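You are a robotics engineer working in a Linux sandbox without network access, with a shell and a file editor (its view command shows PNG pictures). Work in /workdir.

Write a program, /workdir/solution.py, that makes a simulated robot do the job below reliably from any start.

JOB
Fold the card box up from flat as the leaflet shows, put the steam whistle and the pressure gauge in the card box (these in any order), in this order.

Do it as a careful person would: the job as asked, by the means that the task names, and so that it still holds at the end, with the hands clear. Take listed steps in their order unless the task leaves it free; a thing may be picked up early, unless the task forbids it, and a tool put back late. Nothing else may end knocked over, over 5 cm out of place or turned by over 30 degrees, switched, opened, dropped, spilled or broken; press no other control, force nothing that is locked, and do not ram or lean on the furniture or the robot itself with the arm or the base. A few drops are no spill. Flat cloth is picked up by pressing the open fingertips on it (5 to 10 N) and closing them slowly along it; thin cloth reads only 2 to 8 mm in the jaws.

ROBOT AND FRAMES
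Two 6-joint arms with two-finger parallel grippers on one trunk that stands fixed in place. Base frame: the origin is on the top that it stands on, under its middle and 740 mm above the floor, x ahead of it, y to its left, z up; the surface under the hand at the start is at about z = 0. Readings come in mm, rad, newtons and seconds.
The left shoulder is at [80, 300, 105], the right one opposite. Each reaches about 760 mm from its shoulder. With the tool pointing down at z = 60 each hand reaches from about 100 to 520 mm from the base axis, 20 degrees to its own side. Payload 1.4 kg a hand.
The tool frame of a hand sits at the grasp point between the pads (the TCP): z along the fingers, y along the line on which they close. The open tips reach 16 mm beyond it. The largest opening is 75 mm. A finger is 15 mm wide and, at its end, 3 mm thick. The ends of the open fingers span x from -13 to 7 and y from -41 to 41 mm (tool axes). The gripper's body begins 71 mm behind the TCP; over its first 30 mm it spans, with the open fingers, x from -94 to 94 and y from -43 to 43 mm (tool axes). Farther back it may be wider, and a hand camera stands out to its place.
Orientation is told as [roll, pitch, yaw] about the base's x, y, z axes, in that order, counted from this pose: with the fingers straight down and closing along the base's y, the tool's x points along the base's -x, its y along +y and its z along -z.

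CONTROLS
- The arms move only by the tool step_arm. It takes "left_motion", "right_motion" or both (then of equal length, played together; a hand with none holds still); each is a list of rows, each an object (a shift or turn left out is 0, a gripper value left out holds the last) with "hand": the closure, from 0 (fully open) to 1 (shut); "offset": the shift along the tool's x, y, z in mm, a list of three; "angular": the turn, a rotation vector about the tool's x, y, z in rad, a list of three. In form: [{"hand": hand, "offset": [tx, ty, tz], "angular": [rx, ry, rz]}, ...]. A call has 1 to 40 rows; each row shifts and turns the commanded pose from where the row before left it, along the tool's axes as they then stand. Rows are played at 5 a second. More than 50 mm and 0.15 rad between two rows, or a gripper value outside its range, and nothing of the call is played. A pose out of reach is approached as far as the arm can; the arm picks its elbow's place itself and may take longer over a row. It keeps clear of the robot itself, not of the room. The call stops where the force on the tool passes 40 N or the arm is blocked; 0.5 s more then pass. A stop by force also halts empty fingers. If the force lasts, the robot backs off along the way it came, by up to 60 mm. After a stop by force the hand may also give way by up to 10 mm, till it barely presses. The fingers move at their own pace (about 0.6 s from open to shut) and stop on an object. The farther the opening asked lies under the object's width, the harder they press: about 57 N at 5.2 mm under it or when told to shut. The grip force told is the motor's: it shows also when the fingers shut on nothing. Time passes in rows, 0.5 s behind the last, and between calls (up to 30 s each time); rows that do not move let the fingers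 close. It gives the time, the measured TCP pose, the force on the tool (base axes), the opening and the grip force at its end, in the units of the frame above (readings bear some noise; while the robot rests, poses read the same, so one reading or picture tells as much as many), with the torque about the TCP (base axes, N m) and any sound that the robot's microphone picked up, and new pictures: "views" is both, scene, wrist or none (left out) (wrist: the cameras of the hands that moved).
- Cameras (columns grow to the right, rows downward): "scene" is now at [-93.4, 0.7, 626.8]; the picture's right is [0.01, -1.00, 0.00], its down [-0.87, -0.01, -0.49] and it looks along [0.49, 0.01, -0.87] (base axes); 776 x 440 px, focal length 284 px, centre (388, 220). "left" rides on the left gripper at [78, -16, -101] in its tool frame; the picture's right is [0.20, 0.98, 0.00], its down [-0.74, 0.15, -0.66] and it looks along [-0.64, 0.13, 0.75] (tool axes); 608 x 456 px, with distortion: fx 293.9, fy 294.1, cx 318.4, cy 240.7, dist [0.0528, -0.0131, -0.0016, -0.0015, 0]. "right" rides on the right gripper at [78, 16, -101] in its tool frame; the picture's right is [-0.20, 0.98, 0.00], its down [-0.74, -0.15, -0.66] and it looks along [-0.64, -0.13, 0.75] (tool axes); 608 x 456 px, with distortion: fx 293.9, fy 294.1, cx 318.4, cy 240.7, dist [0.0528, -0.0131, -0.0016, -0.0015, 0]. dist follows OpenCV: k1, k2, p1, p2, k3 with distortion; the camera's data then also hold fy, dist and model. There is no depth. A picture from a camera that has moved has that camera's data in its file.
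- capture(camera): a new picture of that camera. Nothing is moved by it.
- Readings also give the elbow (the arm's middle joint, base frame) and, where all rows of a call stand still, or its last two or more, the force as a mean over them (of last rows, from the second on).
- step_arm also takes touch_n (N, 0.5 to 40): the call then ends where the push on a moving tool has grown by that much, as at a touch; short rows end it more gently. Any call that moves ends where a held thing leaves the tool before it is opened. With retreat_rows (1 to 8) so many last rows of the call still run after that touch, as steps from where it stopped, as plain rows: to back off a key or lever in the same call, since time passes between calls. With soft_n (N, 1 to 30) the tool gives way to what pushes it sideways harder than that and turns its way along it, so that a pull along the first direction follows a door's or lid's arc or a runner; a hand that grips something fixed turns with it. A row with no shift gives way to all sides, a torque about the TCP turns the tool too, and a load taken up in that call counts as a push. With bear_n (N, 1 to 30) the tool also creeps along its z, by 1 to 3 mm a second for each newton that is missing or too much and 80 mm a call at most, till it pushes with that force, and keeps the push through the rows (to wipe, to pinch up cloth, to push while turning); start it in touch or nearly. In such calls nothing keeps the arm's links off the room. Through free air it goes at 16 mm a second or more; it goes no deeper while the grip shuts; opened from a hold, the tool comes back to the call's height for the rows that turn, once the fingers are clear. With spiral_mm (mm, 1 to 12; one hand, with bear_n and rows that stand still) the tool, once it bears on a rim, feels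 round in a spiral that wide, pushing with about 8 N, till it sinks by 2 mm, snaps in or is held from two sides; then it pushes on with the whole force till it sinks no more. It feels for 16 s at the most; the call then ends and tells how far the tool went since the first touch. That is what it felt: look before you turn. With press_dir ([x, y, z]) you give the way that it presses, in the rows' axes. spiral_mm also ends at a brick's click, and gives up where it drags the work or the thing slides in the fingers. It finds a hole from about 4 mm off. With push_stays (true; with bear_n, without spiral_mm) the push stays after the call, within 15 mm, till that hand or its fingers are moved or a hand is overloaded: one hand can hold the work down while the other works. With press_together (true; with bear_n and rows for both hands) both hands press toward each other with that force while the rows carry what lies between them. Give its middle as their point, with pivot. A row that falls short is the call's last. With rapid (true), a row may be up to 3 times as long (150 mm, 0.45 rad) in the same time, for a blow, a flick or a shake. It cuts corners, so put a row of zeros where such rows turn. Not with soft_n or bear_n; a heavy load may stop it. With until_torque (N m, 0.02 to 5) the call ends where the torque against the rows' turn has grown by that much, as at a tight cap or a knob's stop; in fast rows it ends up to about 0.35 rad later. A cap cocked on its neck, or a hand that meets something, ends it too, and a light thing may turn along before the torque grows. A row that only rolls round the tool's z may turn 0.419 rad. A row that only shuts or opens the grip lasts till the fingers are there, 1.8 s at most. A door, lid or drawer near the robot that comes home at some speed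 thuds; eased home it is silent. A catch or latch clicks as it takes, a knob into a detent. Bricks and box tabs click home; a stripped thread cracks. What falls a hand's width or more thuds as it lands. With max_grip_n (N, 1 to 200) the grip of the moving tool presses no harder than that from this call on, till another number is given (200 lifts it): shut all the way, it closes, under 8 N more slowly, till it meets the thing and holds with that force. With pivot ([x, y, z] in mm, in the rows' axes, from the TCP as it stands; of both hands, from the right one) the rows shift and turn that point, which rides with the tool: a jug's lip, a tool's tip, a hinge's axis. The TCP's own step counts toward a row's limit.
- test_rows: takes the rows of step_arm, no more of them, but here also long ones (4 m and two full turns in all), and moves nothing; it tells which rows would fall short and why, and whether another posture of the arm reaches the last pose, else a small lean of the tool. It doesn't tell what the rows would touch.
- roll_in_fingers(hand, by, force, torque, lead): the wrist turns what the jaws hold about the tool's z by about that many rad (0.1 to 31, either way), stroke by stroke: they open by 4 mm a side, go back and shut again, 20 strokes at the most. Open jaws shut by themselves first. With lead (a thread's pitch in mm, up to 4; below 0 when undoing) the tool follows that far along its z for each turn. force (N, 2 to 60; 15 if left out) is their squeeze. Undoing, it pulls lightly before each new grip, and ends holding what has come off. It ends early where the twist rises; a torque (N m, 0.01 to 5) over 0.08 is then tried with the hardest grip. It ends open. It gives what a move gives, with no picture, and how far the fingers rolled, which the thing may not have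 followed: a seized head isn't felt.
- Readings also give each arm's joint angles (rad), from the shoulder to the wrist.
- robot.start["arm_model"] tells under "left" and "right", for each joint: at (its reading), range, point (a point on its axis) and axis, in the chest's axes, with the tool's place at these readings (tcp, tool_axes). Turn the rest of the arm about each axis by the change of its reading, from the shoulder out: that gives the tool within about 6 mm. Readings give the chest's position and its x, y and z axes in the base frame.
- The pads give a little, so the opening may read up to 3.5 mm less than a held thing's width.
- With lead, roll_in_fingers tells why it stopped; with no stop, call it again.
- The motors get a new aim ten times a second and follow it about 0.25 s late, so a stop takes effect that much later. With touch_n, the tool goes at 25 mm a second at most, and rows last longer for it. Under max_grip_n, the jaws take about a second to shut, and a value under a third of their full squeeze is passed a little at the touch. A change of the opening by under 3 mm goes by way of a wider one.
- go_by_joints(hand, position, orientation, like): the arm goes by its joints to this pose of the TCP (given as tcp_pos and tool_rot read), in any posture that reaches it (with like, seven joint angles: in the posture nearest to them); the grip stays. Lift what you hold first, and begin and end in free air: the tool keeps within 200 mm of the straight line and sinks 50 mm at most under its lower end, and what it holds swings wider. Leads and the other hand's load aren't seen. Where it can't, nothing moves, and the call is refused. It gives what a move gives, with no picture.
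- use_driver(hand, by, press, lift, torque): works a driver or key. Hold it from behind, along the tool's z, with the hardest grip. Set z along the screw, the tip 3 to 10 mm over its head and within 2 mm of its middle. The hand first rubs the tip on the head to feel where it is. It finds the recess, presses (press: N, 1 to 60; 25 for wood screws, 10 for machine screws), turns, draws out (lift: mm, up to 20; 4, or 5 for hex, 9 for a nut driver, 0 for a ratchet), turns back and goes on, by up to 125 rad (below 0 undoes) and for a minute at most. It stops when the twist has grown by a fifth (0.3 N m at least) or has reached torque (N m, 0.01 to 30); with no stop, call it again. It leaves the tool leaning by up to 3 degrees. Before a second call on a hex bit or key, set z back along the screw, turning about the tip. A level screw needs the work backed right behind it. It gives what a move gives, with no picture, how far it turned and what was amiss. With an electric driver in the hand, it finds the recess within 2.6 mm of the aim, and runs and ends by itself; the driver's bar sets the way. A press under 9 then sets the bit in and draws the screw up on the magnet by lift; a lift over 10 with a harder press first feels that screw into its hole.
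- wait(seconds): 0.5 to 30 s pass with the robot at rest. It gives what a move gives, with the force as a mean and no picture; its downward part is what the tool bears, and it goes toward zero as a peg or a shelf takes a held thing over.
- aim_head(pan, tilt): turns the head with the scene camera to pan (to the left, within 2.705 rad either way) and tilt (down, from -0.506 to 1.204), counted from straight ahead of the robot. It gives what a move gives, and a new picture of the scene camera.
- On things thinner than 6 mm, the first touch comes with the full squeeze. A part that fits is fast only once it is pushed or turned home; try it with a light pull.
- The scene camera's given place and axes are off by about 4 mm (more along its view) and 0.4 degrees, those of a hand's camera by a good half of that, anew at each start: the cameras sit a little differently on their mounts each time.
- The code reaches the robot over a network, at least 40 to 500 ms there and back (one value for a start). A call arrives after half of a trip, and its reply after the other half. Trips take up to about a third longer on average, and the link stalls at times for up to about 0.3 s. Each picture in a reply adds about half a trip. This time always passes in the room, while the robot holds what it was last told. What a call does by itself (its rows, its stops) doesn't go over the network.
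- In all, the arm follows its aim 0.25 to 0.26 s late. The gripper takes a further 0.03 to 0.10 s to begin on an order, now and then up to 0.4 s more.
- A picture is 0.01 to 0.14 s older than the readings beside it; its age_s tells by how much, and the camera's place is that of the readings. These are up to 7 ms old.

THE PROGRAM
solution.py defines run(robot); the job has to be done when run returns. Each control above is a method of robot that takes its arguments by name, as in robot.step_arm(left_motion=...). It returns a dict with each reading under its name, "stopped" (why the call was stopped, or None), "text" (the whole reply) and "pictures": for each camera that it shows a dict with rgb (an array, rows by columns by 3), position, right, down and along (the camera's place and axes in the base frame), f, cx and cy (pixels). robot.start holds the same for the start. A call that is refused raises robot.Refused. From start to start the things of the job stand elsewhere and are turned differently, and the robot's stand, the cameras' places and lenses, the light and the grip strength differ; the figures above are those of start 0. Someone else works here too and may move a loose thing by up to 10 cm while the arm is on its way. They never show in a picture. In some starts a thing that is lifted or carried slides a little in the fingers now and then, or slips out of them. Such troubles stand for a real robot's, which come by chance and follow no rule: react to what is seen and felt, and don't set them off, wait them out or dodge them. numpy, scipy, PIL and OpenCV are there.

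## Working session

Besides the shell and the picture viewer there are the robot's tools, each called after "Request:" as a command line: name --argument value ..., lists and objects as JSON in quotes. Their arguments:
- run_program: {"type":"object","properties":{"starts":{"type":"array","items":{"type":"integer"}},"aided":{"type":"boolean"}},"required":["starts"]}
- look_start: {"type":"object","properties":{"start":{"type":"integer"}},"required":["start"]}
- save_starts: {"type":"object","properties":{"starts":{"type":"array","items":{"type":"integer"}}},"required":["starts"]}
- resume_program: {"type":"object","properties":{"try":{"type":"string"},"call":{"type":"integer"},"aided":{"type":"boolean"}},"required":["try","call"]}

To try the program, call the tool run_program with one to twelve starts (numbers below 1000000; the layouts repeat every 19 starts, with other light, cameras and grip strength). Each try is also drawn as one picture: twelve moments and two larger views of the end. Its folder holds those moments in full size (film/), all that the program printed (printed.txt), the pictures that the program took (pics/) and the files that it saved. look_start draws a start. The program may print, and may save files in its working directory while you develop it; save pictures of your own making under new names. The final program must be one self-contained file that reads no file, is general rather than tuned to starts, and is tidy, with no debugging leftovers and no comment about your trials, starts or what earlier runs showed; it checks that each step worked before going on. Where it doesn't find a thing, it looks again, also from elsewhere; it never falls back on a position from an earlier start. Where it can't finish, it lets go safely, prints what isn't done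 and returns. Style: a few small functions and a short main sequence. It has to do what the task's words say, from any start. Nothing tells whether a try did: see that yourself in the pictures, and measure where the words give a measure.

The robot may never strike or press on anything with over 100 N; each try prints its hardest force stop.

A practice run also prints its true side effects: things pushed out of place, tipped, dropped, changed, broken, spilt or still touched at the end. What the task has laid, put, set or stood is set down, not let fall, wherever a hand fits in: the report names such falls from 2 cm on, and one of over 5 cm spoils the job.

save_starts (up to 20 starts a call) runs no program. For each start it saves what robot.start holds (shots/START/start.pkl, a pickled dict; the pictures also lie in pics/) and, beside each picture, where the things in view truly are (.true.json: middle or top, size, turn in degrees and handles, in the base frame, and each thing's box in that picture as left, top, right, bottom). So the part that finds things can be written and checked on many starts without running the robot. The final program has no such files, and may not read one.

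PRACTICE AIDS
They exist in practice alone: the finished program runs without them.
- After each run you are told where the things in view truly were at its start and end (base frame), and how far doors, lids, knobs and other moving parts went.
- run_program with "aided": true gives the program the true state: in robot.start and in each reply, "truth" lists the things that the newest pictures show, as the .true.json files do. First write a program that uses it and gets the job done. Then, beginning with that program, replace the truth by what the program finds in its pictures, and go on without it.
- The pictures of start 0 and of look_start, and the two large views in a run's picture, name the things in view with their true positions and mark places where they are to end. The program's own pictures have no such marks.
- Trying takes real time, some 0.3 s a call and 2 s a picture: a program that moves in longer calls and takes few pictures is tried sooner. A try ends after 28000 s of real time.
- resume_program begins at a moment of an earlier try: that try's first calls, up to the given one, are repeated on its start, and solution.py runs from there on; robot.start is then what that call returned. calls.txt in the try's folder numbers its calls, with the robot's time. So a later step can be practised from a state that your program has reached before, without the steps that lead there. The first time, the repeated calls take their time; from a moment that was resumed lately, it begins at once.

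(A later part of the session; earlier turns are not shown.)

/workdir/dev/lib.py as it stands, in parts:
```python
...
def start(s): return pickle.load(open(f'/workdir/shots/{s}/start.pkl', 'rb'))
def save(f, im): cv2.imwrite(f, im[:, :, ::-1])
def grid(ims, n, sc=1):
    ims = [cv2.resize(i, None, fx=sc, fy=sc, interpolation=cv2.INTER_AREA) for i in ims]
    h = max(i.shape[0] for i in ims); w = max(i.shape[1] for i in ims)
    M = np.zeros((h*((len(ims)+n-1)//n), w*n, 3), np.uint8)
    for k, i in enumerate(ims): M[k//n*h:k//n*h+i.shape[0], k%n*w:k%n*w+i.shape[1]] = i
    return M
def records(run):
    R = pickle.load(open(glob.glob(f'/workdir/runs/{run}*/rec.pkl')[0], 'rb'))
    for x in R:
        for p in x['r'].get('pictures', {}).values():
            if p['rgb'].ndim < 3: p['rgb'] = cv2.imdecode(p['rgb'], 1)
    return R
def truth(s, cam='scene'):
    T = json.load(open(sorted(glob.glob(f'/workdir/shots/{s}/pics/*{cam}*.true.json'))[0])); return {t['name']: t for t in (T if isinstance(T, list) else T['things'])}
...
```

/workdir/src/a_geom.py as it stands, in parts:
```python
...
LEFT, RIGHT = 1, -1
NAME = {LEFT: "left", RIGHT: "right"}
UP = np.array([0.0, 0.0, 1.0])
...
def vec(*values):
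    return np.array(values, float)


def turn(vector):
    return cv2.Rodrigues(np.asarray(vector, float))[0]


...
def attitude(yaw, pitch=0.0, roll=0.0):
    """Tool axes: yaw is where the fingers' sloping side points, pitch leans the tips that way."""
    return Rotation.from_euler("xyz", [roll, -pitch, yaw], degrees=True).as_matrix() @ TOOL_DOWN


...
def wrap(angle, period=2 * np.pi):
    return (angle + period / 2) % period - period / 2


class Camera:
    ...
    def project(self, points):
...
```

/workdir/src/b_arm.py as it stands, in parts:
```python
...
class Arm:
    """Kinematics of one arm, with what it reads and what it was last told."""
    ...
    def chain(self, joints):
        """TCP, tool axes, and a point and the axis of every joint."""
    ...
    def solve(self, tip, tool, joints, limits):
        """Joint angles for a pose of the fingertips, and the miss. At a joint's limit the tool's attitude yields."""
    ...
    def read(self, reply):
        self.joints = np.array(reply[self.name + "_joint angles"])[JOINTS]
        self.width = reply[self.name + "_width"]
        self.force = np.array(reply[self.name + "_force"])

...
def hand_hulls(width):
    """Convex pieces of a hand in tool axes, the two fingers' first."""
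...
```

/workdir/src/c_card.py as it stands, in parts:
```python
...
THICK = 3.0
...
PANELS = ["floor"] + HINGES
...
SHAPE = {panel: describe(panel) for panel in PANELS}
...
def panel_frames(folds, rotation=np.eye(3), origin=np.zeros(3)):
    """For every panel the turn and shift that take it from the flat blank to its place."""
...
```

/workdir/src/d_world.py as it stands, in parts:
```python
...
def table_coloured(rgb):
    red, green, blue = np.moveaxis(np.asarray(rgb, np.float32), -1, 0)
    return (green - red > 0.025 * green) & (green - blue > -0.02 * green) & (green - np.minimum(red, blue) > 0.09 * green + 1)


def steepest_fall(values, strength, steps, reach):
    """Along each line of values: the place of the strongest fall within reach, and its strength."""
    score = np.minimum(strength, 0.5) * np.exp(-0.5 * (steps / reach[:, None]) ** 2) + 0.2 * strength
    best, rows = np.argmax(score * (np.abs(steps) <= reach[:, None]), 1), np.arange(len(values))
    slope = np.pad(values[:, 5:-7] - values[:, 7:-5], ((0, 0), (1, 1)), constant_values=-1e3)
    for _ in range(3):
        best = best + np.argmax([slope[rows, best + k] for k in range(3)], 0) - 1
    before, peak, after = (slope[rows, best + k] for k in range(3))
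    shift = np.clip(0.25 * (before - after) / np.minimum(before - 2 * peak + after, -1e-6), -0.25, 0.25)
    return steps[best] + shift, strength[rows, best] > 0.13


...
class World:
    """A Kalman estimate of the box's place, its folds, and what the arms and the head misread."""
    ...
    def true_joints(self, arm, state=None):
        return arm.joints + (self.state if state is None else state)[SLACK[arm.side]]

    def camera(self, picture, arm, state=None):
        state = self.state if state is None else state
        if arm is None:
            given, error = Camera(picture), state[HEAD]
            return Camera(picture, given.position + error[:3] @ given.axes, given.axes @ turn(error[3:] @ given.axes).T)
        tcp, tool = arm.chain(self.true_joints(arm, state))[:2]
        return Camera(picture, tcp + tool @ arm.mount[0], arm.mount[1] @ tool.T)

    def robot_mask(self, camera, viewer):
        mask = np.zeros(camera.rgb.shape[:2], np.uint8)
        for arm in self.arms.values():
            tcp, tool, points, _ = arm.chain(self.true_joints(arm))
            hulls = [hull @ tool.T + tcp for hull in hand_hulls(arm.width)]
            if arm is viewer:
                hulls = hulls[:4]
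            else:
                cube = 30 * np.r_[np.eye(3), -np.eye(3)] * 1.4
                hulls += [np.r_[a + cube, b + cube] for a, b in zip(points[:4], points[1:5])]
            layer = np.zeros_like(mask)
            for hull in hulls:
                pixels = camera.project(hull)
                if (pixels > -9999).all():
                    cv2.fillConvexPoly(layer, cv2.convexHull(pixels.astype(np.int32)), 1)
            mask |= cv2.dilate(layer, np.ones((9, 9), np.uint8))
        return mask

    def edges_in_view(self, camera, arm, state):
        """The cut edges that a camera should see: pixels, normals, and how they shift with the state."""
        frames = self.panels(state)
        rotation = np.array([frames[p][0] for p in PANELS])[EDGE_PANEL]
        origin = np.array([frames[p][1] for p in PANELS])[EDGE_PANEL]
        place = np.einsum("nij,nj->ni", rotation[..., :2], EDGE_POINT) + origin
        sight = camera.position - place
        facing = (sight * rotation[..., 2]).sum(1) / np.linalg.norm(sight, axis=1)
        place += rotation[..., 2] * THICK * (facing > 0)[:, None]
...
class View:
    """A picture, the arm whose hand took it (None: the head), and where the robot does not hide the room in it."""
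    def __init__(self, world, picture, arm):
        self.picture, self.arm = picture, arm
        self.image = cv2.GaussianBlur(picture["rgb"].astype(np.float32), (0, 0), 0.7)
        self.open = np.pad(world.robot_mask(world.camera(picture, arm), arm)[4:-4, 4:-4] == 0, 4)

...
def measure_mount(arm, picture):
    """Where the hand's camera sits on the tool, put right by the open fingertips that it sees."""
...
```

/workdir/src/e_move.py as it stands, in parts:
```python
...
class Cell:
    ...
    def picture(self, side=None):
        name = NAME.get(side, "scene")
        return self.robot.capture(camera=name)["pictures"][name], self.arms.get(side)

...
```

```bash
cd /workdir && cat > src/d_world2.py <<'P'
# ---------------------------------------------------------------- finding things
# A picture is sorted into ground, warm and white, laid out on the table's plane, and matched with a thing's shadow.

WARM, WHITE, PRINT = (-1, 1, -0.5), (-1, -0.3, 1.5), (-1.5, 0.2, 1)


def rod(y0, y1, r0, r1, height=14, sides=12):
    around = np.arange(sides) * 2 * np.pi / sides
    return np.array([(r * np.cos(a), y, height + r * np.sin(a)) for y, r in ((y0, r0), (y1, r1)) for a in around])


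def drum(y, radius, z0, z1):
    return np.array([(radius * np.cos(a), y + radius * np.sin(a), z) for z in (z0, z1) for a in np.arange(20) * np.pi / 10])


class Thing:
    """Convex pieces with the colours that speak for them, what should lie around them, and the place last seen."""

    def __init__(self, name, pieces, around=(0.5, -1, -0.5), period=360, width=0.0):
        self.name, self.pieces, self.around, self.period, self.width = name, pieces, around, period, width
        self.place, self.base = None, 0.0

    def hulls(self, place=None):
        x, y, yaw = self.place if place is None else place
        return [points @ turn(UP * yaw).T + (x, y, self.base) for points, _ in self.pieces]

    def points(self):
        return np.concatenate(self.hulls())


def whistle():
    return Thing("steam whistle", [(rod(*sizes), WARM) for sizes in (
        (44, 58, 7, 7), (32, 44, 16, 16, 14, 6), (26, 32, 9, 9), (-42, 26, 14, 14), (-48, -42, 6, 14), (-58, -48, 4, 4))], width=28)


def gauge():
    return Thing("pressure gauge", [(rod(-44, -24, 6, 6, 8), WARM), (drum(0, 25.5, 0, 23), WARM), (drum(0, 21, 23, 23), WHITE)], width=51)


def leaflet():
    """The lower part of its sloping face; x runs into it from the middle of its foot."""
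    face = np.array([(z / 2, y, z) for y in (-210, 210) for z in (0, 80)])
    return Thing("leaflet", [(face, PRINT)], around=(1, 0, -0.5))


def blank(folds):
    frames = panel_frames(folds)
    return Thing("card box", [(np.c_[SHAPE[p][3], np.full(len(SHAPE[p][3]), THICK)] @ frames[p][0].T + frames[p][1], WARM)
                              for p in PANELS], period=180)


def sort_colours(view, camera, card, others):
    """Ground, warm and white layers of a view. The card counts as ground; the robot and other things as nothing."""
    hue, saturation, value = np.moveaxis(cv2.cvtColor(view.image / 255, cv2.COLOR_RGB2HSV), -1, 0)
    ground = table_coloured(view.image)
    warm = (hue > 15) & (hue < 66) & (saturation > 0.27) & (value > 0.12)
    white = ~ground & (saturation <= 0.27) & (value > 0.42)
    on_card = silhouette(camera, card, 5) & warm & view.open
    if on_card.sum() > 300:
        on_card &= hue < np.percentile(hue[on_card], 35) + 5
        ground, warm = ground | on_card, warm & ~on_card
    return np.stack([ground, warm, white], -1).astype(np.float32) * (view.open & ~silhouette(camera, others, 2))[..., None]


def stencil(thing, place, eye, pitch):
    """The weights with which a thing at a place shows on the plane under it, and the pixel of its origin."""
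    shadows = [(eye + (hull - eye) * ((thing.base - eye[2]) / (hull[:, 2:] - eye[2])))[:, :2] - place[:2]
               for hull in thing.hulls(place)]
    band = int(round(max(2, 5 / pitch)))
    origin = band + 1 - np.floor(np.concatenate(shadows).min(0) / pitch).astype(int)
    size = np.ceil(np.concatenate(shadows).max(0) / pitch).astype(int) + origin + band + 2
    layers, body = np.zeros((*size[::-1], 3), np.float32), np.zeros(size[::-1], np.uint8)
    for shadow, (_, paint) in zip(shadows, thing.pieces):
        outline = cv2.convexHull(np.round((shadow / pitch + origin) * 16).astype(np.int32))
        cv2.fillConvexPoly(layers, outline, paint, shift=4)
        cv2.fillConvexPoly(body, outline, 1, shift=4)
    layers[cv2.dilate(body, np.ones((2 * band + 1,) * 2, np.uint8)) > body] = thing.around
    return layers / layers.max(-1).sum(), origin


def match(thing, camera, layers, low, high, yaws, pitch):
    """The best score, from -1 to 1, and place of a thing within a rectangle of the table."""
    margin = int(1.8 * np.abs(np.concatenate([points for points, _ in thing.pieces])).max() / pitch) + 20
    counts = ((high - low) / pitch).astype(int) + 1
    x, y = np.meshgrid(*(start + np.arange(-margin, count + margin) * pitch for start, count in zip(low, counts)))
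    plan = cv2.remap(layers, camera.project(np.dstack([x, y, 0 * x + thing.base])).astype(np.float32), None, cv2.INTER_LINEAR)
    best = -1.0, vec(*low, 0)
    for yaw in yaws:
        weights, origin = stencil(thing, vec(*(low + high) / 2, yaw), camera.position, pitch)
        first = np.maximum(margin - origin, 0)
        last = first + counts + weights.shape[1::-1] - 1
        if (last <= plan.shape[1::-1]).all():
            _, score, _, where = cv2.minMaxLoc(cv2.matchTemplate(plan[first[1]:last[1], first[0]:last[0]], weights, cv2.TM_CCORR))
            if score > best[0]:
                best = score, vec(*low + (first + origin - margin + where) * pitch, yaw)
    return best


def locate(thing, camera, layers, low, high):
    """Search a rectangle for a thing, coarsely and then finely. Gives the score and the place."""
    coarse = 6.0 if thing.period == 180 or thing.name == "leaflet" else 3.0
    yaws = np.arange(-40, 41, 4) if thing.name == "leaflet" else np.arange(0, thing.period, 10) - 90
    score, place = match(thing, camera, layers, vec(*low), vec(*high), np.radians(yaws), coarse)
    score, place = match(thing, camera, layers, place[:2] - 7 * coarse, place[:2] + 7 * coarse, np.radians(yaws), coarse * 2 / 3)
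    return match(thing, camera, layers, place[:2] - 2 * coarse, place[:2] + 2 * coarse,
                 place[2] + np.radians(np.arange(-10, 11, 2)), coarse / 3)


P
python3 - <<'P'
s=open('/workdir/src/d_world.py').read()
old=s[s.index("    def robot_mask"):s.index("    def edges_in_view")]
new='''    def robot_hulls(self, viewer):
        """The convex pieces of the robot that may stand in a camera's way."""
        hulls, cube = [], 42 * np.r_[np.eye(3), -np.eye(3)]
        for arm in self.arms.values():
            tcp, tool, points, _ = arm.chain(self.true_joints(arm))
            hand = [hull @ tool.T + tcp for hull in hand_hulls(arm.width)]
            hulls += hand[:4] if arm is viewer else hand + [np.r_[a + cube, b + cube] for a, b in zip(points[:4], points[1:5])]
        return hulls

'''
s=s.replace(old,new)
s=s.replace("self.open = np.pad(world.robot_mask(world.camera(picture, arm), arm)[4:-4, 4:-4] == 0, 4)","self.open = np.pad(~silhouette(world.camera(picture, arm), world.robot_hulls(arm), 4)[4:-4, 4:-4], 4)")
s=s.replace('''def steepest_fall''','''def silhouette(camera, hulls, margin):
    mask = np.zeros(camera.rgb.shape[:2], np.uint8)
    for pixels in map(camera.project, hulls):
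        if (pixels > -9999).all():
            cv2.fillConvexPoly(mask, cv2.convexHull(pixels.astype(np.int32)), 1)
    return cv2.dilate(mask, np.ones((2 * margin + 1,) * 2, np.uint8)) > 0


def steepest_fall''')
open('/workdir/src/d_world.py','w').write(s)
P
cat > /tmp/fd.py <<'P'
exec(open('/workdir/dev/lib.py').read())
import sys
class R: pass
ims=[]
for s in map(int,sys.argv[1:]):
    S=start(s); T=truth(s); arms={k:Arm(S,k) for k in NAME}
    for a in arms.values(): a.read(S); measure_mount(a,S['pictures'][a.name])
    w=World(arms); v=View(w,S['pictures']['scene'],None); cam=w.camera(v.picture,None); t0=time.time()
    L=sort_colours(v,cam,[],[]); out=f'{s:2d}'; im=v.picture['rgb'].copy()
    lf=leaflet(); sc,lf.place=locate(lf,cam,L,(340,-300),(600,300))
    tl=[t for n,t in T.items() if 'leaflet' in n]
    out+=f" leaf {sc:.2f} {lf.place[0]:.0f},{lf.place[1]:.0f},{np.degrees(lf.place[2]):.0f}"+(f" T{tl[0]['centre'][0]-96*np.cos(np.radians(tl[0]['yaw']+90)):.0f},{tl[0]['centre'][1]-96*np.sin(np.radians(tl[0]['yaw']+90)):.0f},{tl[0]['yaw']+90:.0f}" if tl else '')
    big=[np.array([(x,y,z) for x,z in ((0,0),(193,0),(132,265)) for y in (-210,210)])@turn(UP*lf.place[2]).T+(*lf.place[:2],0)] if sc>.3 else []
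    b=blank({}); sc,b.place=locate(b,cam,sort_colours(v,cam,[],big),(100,-350),(520,350)); t=T['card box']
    out+=f" | box {sc:.2f} {b.place[0]-t['centre'][0]:.0f},{b.place[1]-t['centre'][1]:.0f},{wrap(np.degrees(b.place[2])-t['yaw']-90,180):.0f}"
    L=sort_colours(v,cam,b.hulls(),big); things=[lf,b]
    for th in (whistle(),gauge()):
        sc,th.place=locate(th,cam,L,(80,-560),(560,560)); t=T.get(th.name); things.append(th)
        c=th.place[:2]+(turn(UP*th.place[2])@vec(0,-9.5*(th.width>30),0))[:2]
        out+=f" | {th.name[-5:]} {sc:.2f} "+(f"{c[0]-t['centre'][0]:.0f},{c[1]-t['centre'][1]:.0f},{wrap(np.degrees(th.place[2])-t['yaw'],360):.0f}" if t else f'{c.round()}')
    print(out, f'{time.time()-t0:.1f}s',flush=True)
P
(python3 /tmp/fd.py $(seq 0 18) > /tmp/a.txt & python3 /tmp/fd.py $(seq 19 37) > /tmp/b.txt; wait); cat /tmp/a.txt /tmp/b.txt
```

```text
 0 leaf 0.59 506,34,2 T509,34,2 | box 0.91 -4,2,-1 | istle 0.83 -3,-1,-1 | gauge 0.66 -4,4,0 5.4s
 1 leaf 0.83 652,-44,0 T513,-61,-5 | box 0.95 -2,-1,0 | istle 0.85 -2,-1,0 | gauge 0.29 216,324,-34 4.5s
 2 leaf 0.53 520,-66,6 T512,-68,5 | box 0.95 2,0,1 | istle 0.88 3,4,1 | gauge 0.72 5,-1,0 4.5s
 3 leaf 0.77 652,90,2 T494,91,3 | box 0.96 9,1,1 | istle 0.72 7,-3,1 | gauge 0.77 11,4,1 5.0s
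 4 leaf 0.87 626,-12,6 T472,-37,2 | box 0.94 -1,-2,0 | istle 0.87 2,-3,179 | gauge 0.70 -3,1,3 4.6s
 5 leaf 0.88 652,36,14 | box 0.95 5,0,1 | istle 0.87 5,-1,0 | gauge 0.77 12,-4,0 4.6s
 6 leaf 0.86 652,152,6 T498,104,2 | box 0.96 -8,4,0 | istle 0.52 367,-419,-78 | gauge 0.80 -8,5,0 4.8s
 7 leaf 0.45 524,126,-4 T522,126,-3 | box 0.97 -2,1,0 | istle 0.23 1,0,2 | gauge 0.83 -1,0,-1 5.0s
 8 leaf 0.88 642,44,4 T482,8,0 | box 0.95 -5,-4,1 | istle 0.78 -3,-2,0 | gauge 0.64 -2,-4,2 4.9s
 9 leaf 0.87 560,-34,2 T402,-62,0 | box 0.95 6,3,1 | istle 0.83 5,2,-180 | gauge 0.77 6,1,-1 4.9s
10 leaf 0.54 496,8,-2 T492,3,-1 | box 0.95 0,4,-1 | istle 0.81 0,4,-180 | gauge 0.81 2,2,-4 5.0s
11 leaf 0.91 508,58,0 | box 0.91 -9,-4,0 | istle 0.60 -8,-4,-1 | gauge 0.61 -6,1,-3 5.1s
12 leaf 0.83 618,86,-8 T459,108,-7 | box 0.95 -1,4,1 | istle 0.83 1,3,-180 | gauge 0.78 -1,6,0 4.9s
13 leaf 0.78 652,100,16 T492,129,10 | box 0.96 -5,-1,1 | istle 0.64 -4,-2,-1 | gauge 0.80 -6,-0,-1 4.4s
14 leaf 0.83 622,-24,22 T479,-65,19 | box 0.96 -8,1,1 | istle 0.85 -8,4,-180 | gauge 0.77 -8,-2,-2 4.6s
15 leaf 0.76 550,-50,2 T392,-67,-2 | box 0.96 3,0,-1 | istle 0.78 6,0,1 | gauge 0.78 3,-2,0 4.9s
16 leaf 0.72 568,140,-2 T401,149,0 | box 0.96 5,6,1 | istle 0.56 208,-357,-113 | gauge 0.81 7,6,1 5.1s
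17 leaf 0.54 538,-70,0 T541,-67,-1 | box 0.96 -4,-3,0 | istle 0.84 -4,-4,1 | gauge 0.80 -1,-4,-2 4.7s
18 leaf 0.85 646,-80,-8 T481,-17,-12 | box 0.95 2,-2,1 | istle 0.85 4,-2,0 | gauge 0.76 3,-2,0 5.2s
19 leaf 0.55 518,40,2 T509,34,2 | box 0.96 4,4,-1 | istle 0.84 6,6,1 | gauge 0.77 7,1,0 5.5s
20 leaf 0.54 518,-64,-4 T513,-61,-5 | box 0.95 0,-5,0 | istle 0.89 -1,-2,0 | gauge 0.25 6,-7,0 4.4s
21 leaf 0.51 518,-66,6 T512,-68,5 | box 0.94 4,2,1 | istle 0.82 5,3,1 | gauge 0.71 4,2,-4 4.5s
22 leaf 0.86 652,74,4 T494,91,3 | box 0.96 -3,1,1 | istle 0.66 -4,-1,-1 | gauge 0.76 0,1,1 4.4s
23 leaf 0.86 648,-6,6 T472,-37,2 | box 0.96 9,-2,0 | istle 0.84 13,2,179 | gauge 0.75 11,-6,-1 4.5s
24 leaf 0.86 652,40,14 | box 0.95 1,4,1 | istle 0.87 2,5,0 | gauge 0.73 20,-9,-166 4.5s
25 leaf 0.86 646,144,6 T498,104,2 | box 0.96 -10,-2,0 | istle 0.51 365,-424,-78 | gauge 0.83 -8,-1,0 4.5s
26 leaf 0.80 652,102,-2 T522,126,-3 | box 0.96 -8,-5,0 | istle 0.51 72,-441,-64 | gauge 0.82 -7,-0,1 4.8s
27 leaf 0.86 648,50,4 T482,8,0 | box 0.95 1,4,1 | istle 0.80 2,4,2 | gauge 0.78 3,5,0 4.9s
28 leaf 0.87 544,-34,4 T402,-62,0 | box 0.96 -4,3,1 | istle 0.81 -5,3,0 | gauge 0.78 -3,3,1 4.9s
29 leaf 0.53 498,8,-2 T492,3,-1 | box 0.95 2,4,-1 | istle 0.82 3,2,-180 | gauge 0.78 3,3,-4 4.4s
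30 leaf 0.91 514,50,0 | box 0.87 -3,8,0 | istle 0.49 -3,9,1 | gauge 0.56 0,12,1 4.6s
31 leaf 0.84 602,76,-4 T459,108,-7 | box 0.96 -9,-4,1 | istle 0.83 -8,-5,-180 | gauge 0.81 -8,-2,2 4.7s
32 leaf 0.78 652,108,14 T492,129,10 | box 0.96 -1,-3,1 | istle 0.79 -6,-8,179 | gauge 0.77 0,-3,1 4.6s
33 leaf 0.84 620,-14,22 T479,-65,19 | box 0.96 -8,5,1 | istle 0.84 -12,7,-180 | gauge 0.75 -4,6,0 4.5s
34 leaf 0.83 568,-36,32 T392,-67,-2 | box 0.95 -3,4,1 | istle 0.83 -2,8,1 | gauge 0.69 3,-0,4 4.6s
35 leaf 0.70 558,132,0 T401,149,0 | box 0.96 -1,2,-1 | istle 0.56 203,-400,67 | gauge 0.82 -1,1,1 4.8s
36 leaf 0.50 550,-68,-2 T541,-67,-1 | box 0.95 0,-5,0 | istle 0.87 2,2,1 | gauge 0.78 -0,-7,-2 5.4s
37 leaf 0.85 638,-68,-10 T481,-17,-12 | box 0.96 -2,4,1 | istle 0.82 1,4,0 | gauge 0.80 -1,4,0 5.1s
```

```bash
cd /workdir && cat > /tmp/v.py <<'P'
exec(open('/workdir/dev/lib.py').read())
ims=[]
for s in (1,6,7,11):
    S=start(s); arms={k:Arm(S,k) for k in NAME}
    for a in arms.values(): a.read(S); measure_mount(a,S['pictures'][a.name])
    w=World(arms); v=View(w,S['pictures']['scene'],None); cam=w.camera(v.picture,None)
    L=sort_colours(v,cam,[],[]); ims+=[v.picture['rgb'],(L[...,[1,0,2]]*255).astype(np.uint8)]
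save('/tmp/m.png',grid(ims,2,0.85))
P
python3 /tmp/v.py
```

```text
(no output)
```

View /tmp/m.png

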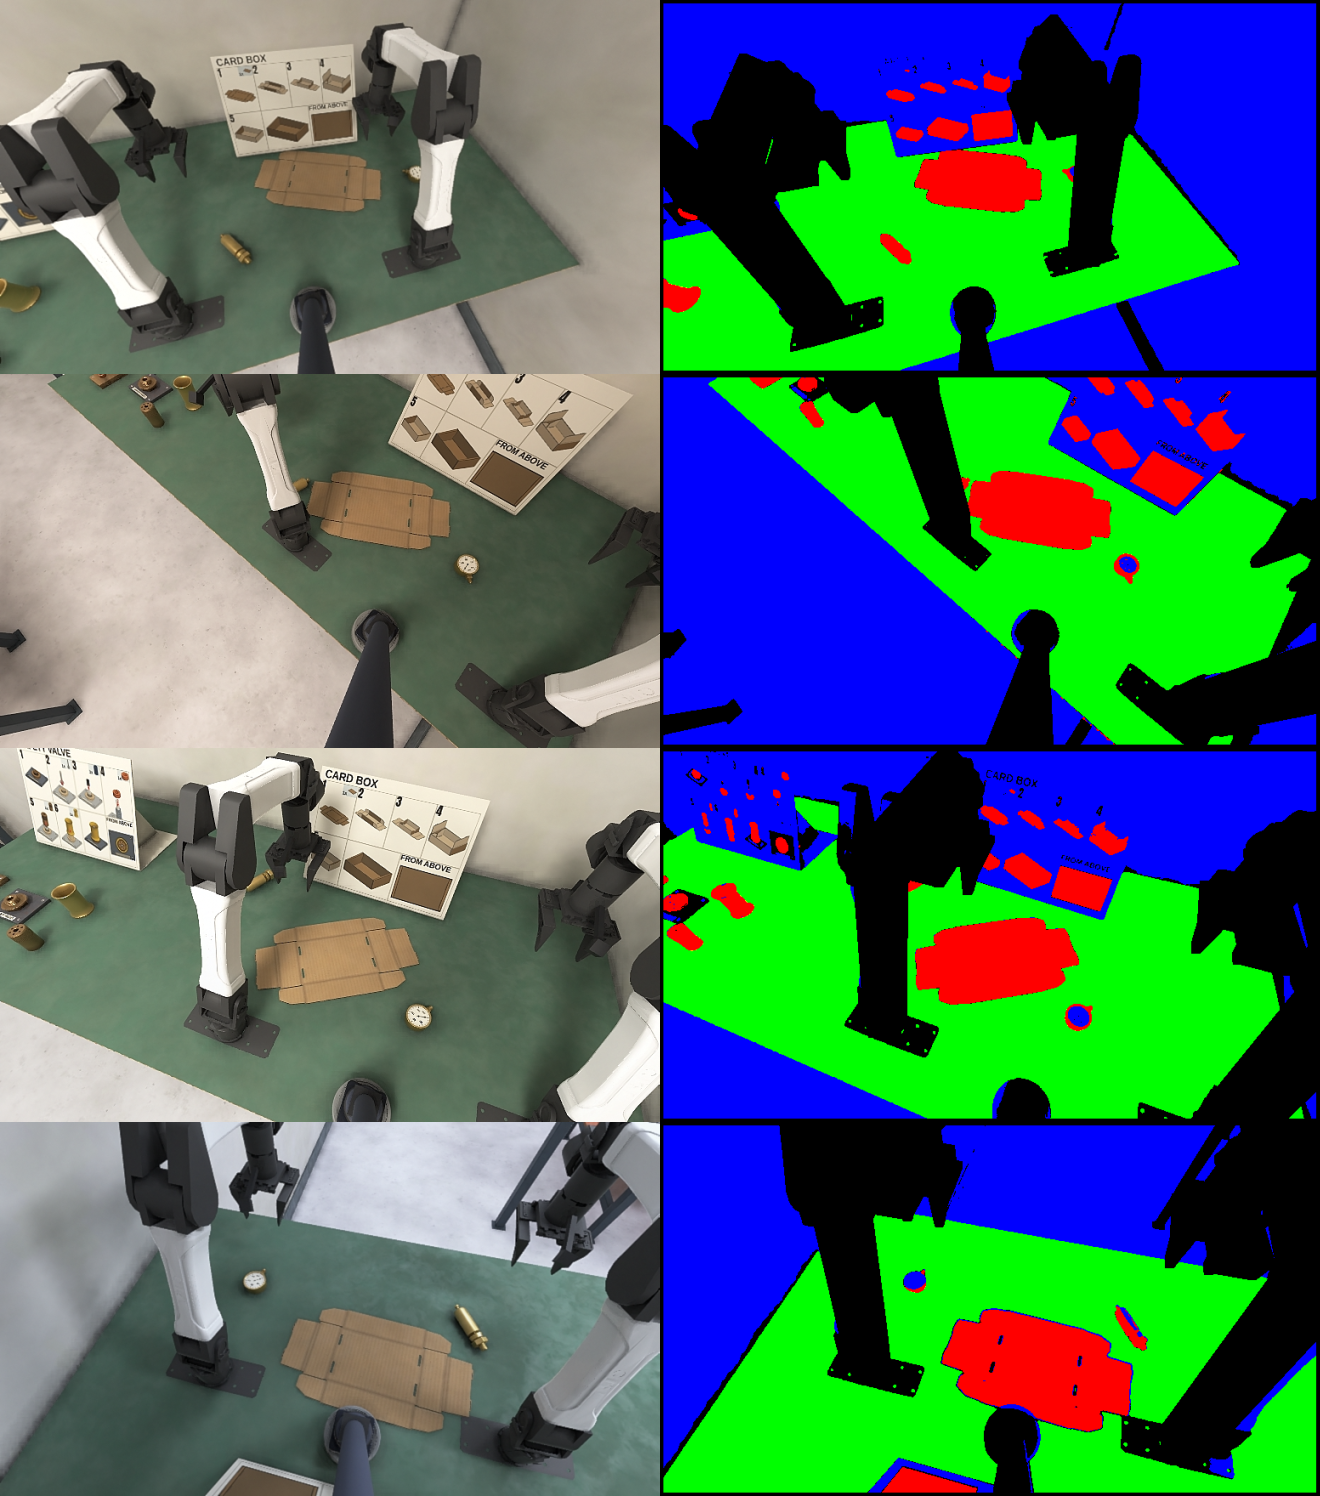

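```bash
cd /workdir && python3 - <<'P'
exec(open('dev/lib.py').read())
S=start(0); a=Arm(S,LEFT); print(np.degrees(a.range).round(), a.points.round())
for side in NAME:
  a=Arm(S,side)
  for tip,h,p in (((250,270,140),80,-10),((250,270,140),80,0),((300,250,150),90,-15),((330,330,130),20,-20),((300,290,110),-30,10),((230,420,120),40,-10),((164,412,2),30,0),((164,412,60),30,0),((164,412,60),-40,0),((140,380,2),30,0),((140,380,60),30,-15),((471,187,2),0,0),((471,187,60),0,0),((520,450,2),0,0),((520,450,60),20,20)):
    j,m=a.solve(vec(tip[0],tip[1]*side,tip[2]),attitude(h*side,p),a.home,a.range+(.04,-.04)); 
    if side==LEFT: print(tip,h,p,np.degrees(j).round(),round(m,1))
P
grep -h -o "heard[^,]*,[^,]*" runs/043_start0/log.txt | head -3; python3 - <<'P'
exec(open('/workdir/dev/lib.py').read())
R=records('043_start0')
print([k for k in R[-1]['r']]); print([x['r']['heard'] for x in R if 'heard' in x['r']])
c=[x for x in R if x['name']=='capture'][0]; print(list(c['r'])); print({k for x in R for k in x['r']})
P
```

```text
[[-148.  173.]
 [ -88.  118.]
 [   2.  175.]
 [ -88.   88.]
 [   2.  178.]
 [-118.  118.]] [[ 60. 300.  64.]
 [ 80. 300. 105.]
 [192. 299. 344.]
 [443. 297. 368.]
 [482. 297. 294.]
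 [442. 297. 259.]]
(250, 270, 140) 80 -10 [-12. -13. 111.  85.  81.  67.] 0.0
(250, 270, 140) 80 0 [ -4. -16. 111.  85.  90.  76.] 0.0
(300, 250, 150) 90 -15 [ -9.  -5. 104.  83.  75.  80.] 0.0
(330, 330, 130) 20 -20 [-11.  14.  85.  86.  86.  10.] 7.7
(300, 290, 110) -30 10 [  4.  -7. 110.  68.  86. -26.] 0.0
(230, 420, 120) 40 -10 [-36.   5.  99.  86.  89.   3.] 0.0
(164, 412, 2) 30 0 [-43. -12. 140.  52.  90. -13.] 0.0
(164, 412, 60) 30 0 [-43. -16. 130.  67.  90. -13.] 0.0
(164, 412, 60) -40 0 [-31. -24. 135.  70.  90. -71.] 0.0
(140, 380, 2) 30 0 [-41. -22. 147.  55.  90. -11.] 0.0
(140, 380, 60) 30 -15 [-38.  -9. 129.  75.  92.  -8.] 0.0
(471, 187, 2) 0 0 [14. 48. 60. 71. 90. 14.] 0.0
(471, 187, 60) 0 0 [14. 49. 46. 85. 90. 14.] 0.0
(520, 450, 2) 0 0 [-17.  68.  23.  86.  90. -17.] 1.8
(520, 450, 60) 20 20 [-18.  39.  64.  57.  91.   2.] 0.0
heard', 'click
heard:click, click CLICK
['stopped', 'text', 'taken', 'truth', 'pictures']
['click, click']
['stopped', 'text', 'taken', 'truth', 'pictures']
{'right_grasp_force', 'left_joint angles', 'left_grasp_force', 'taken', 'right_mean force', 'text', 'right_force', 'stopped in row 4 (left hand)', 'truth', 'right_joint angles', 'heard', 'left_ft_torque', 'left_width', 'clock', "left joints allow a turn about the tool's z of", 'chest axes', 'head pan, tilt', 'stopped in row 4 (right hand)', 'left_elbow', 'right_width', 'stopped', 'chest position', 'left_mean force', 'right_tool_rot', 'right_ft_torque', 'right_tcp_pos', "right joints allow a turn about the tool's z of", 'left_tool_rot', 'pictures', 'left_tcp_pos', 'left_force', 'right_elbow'}
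```

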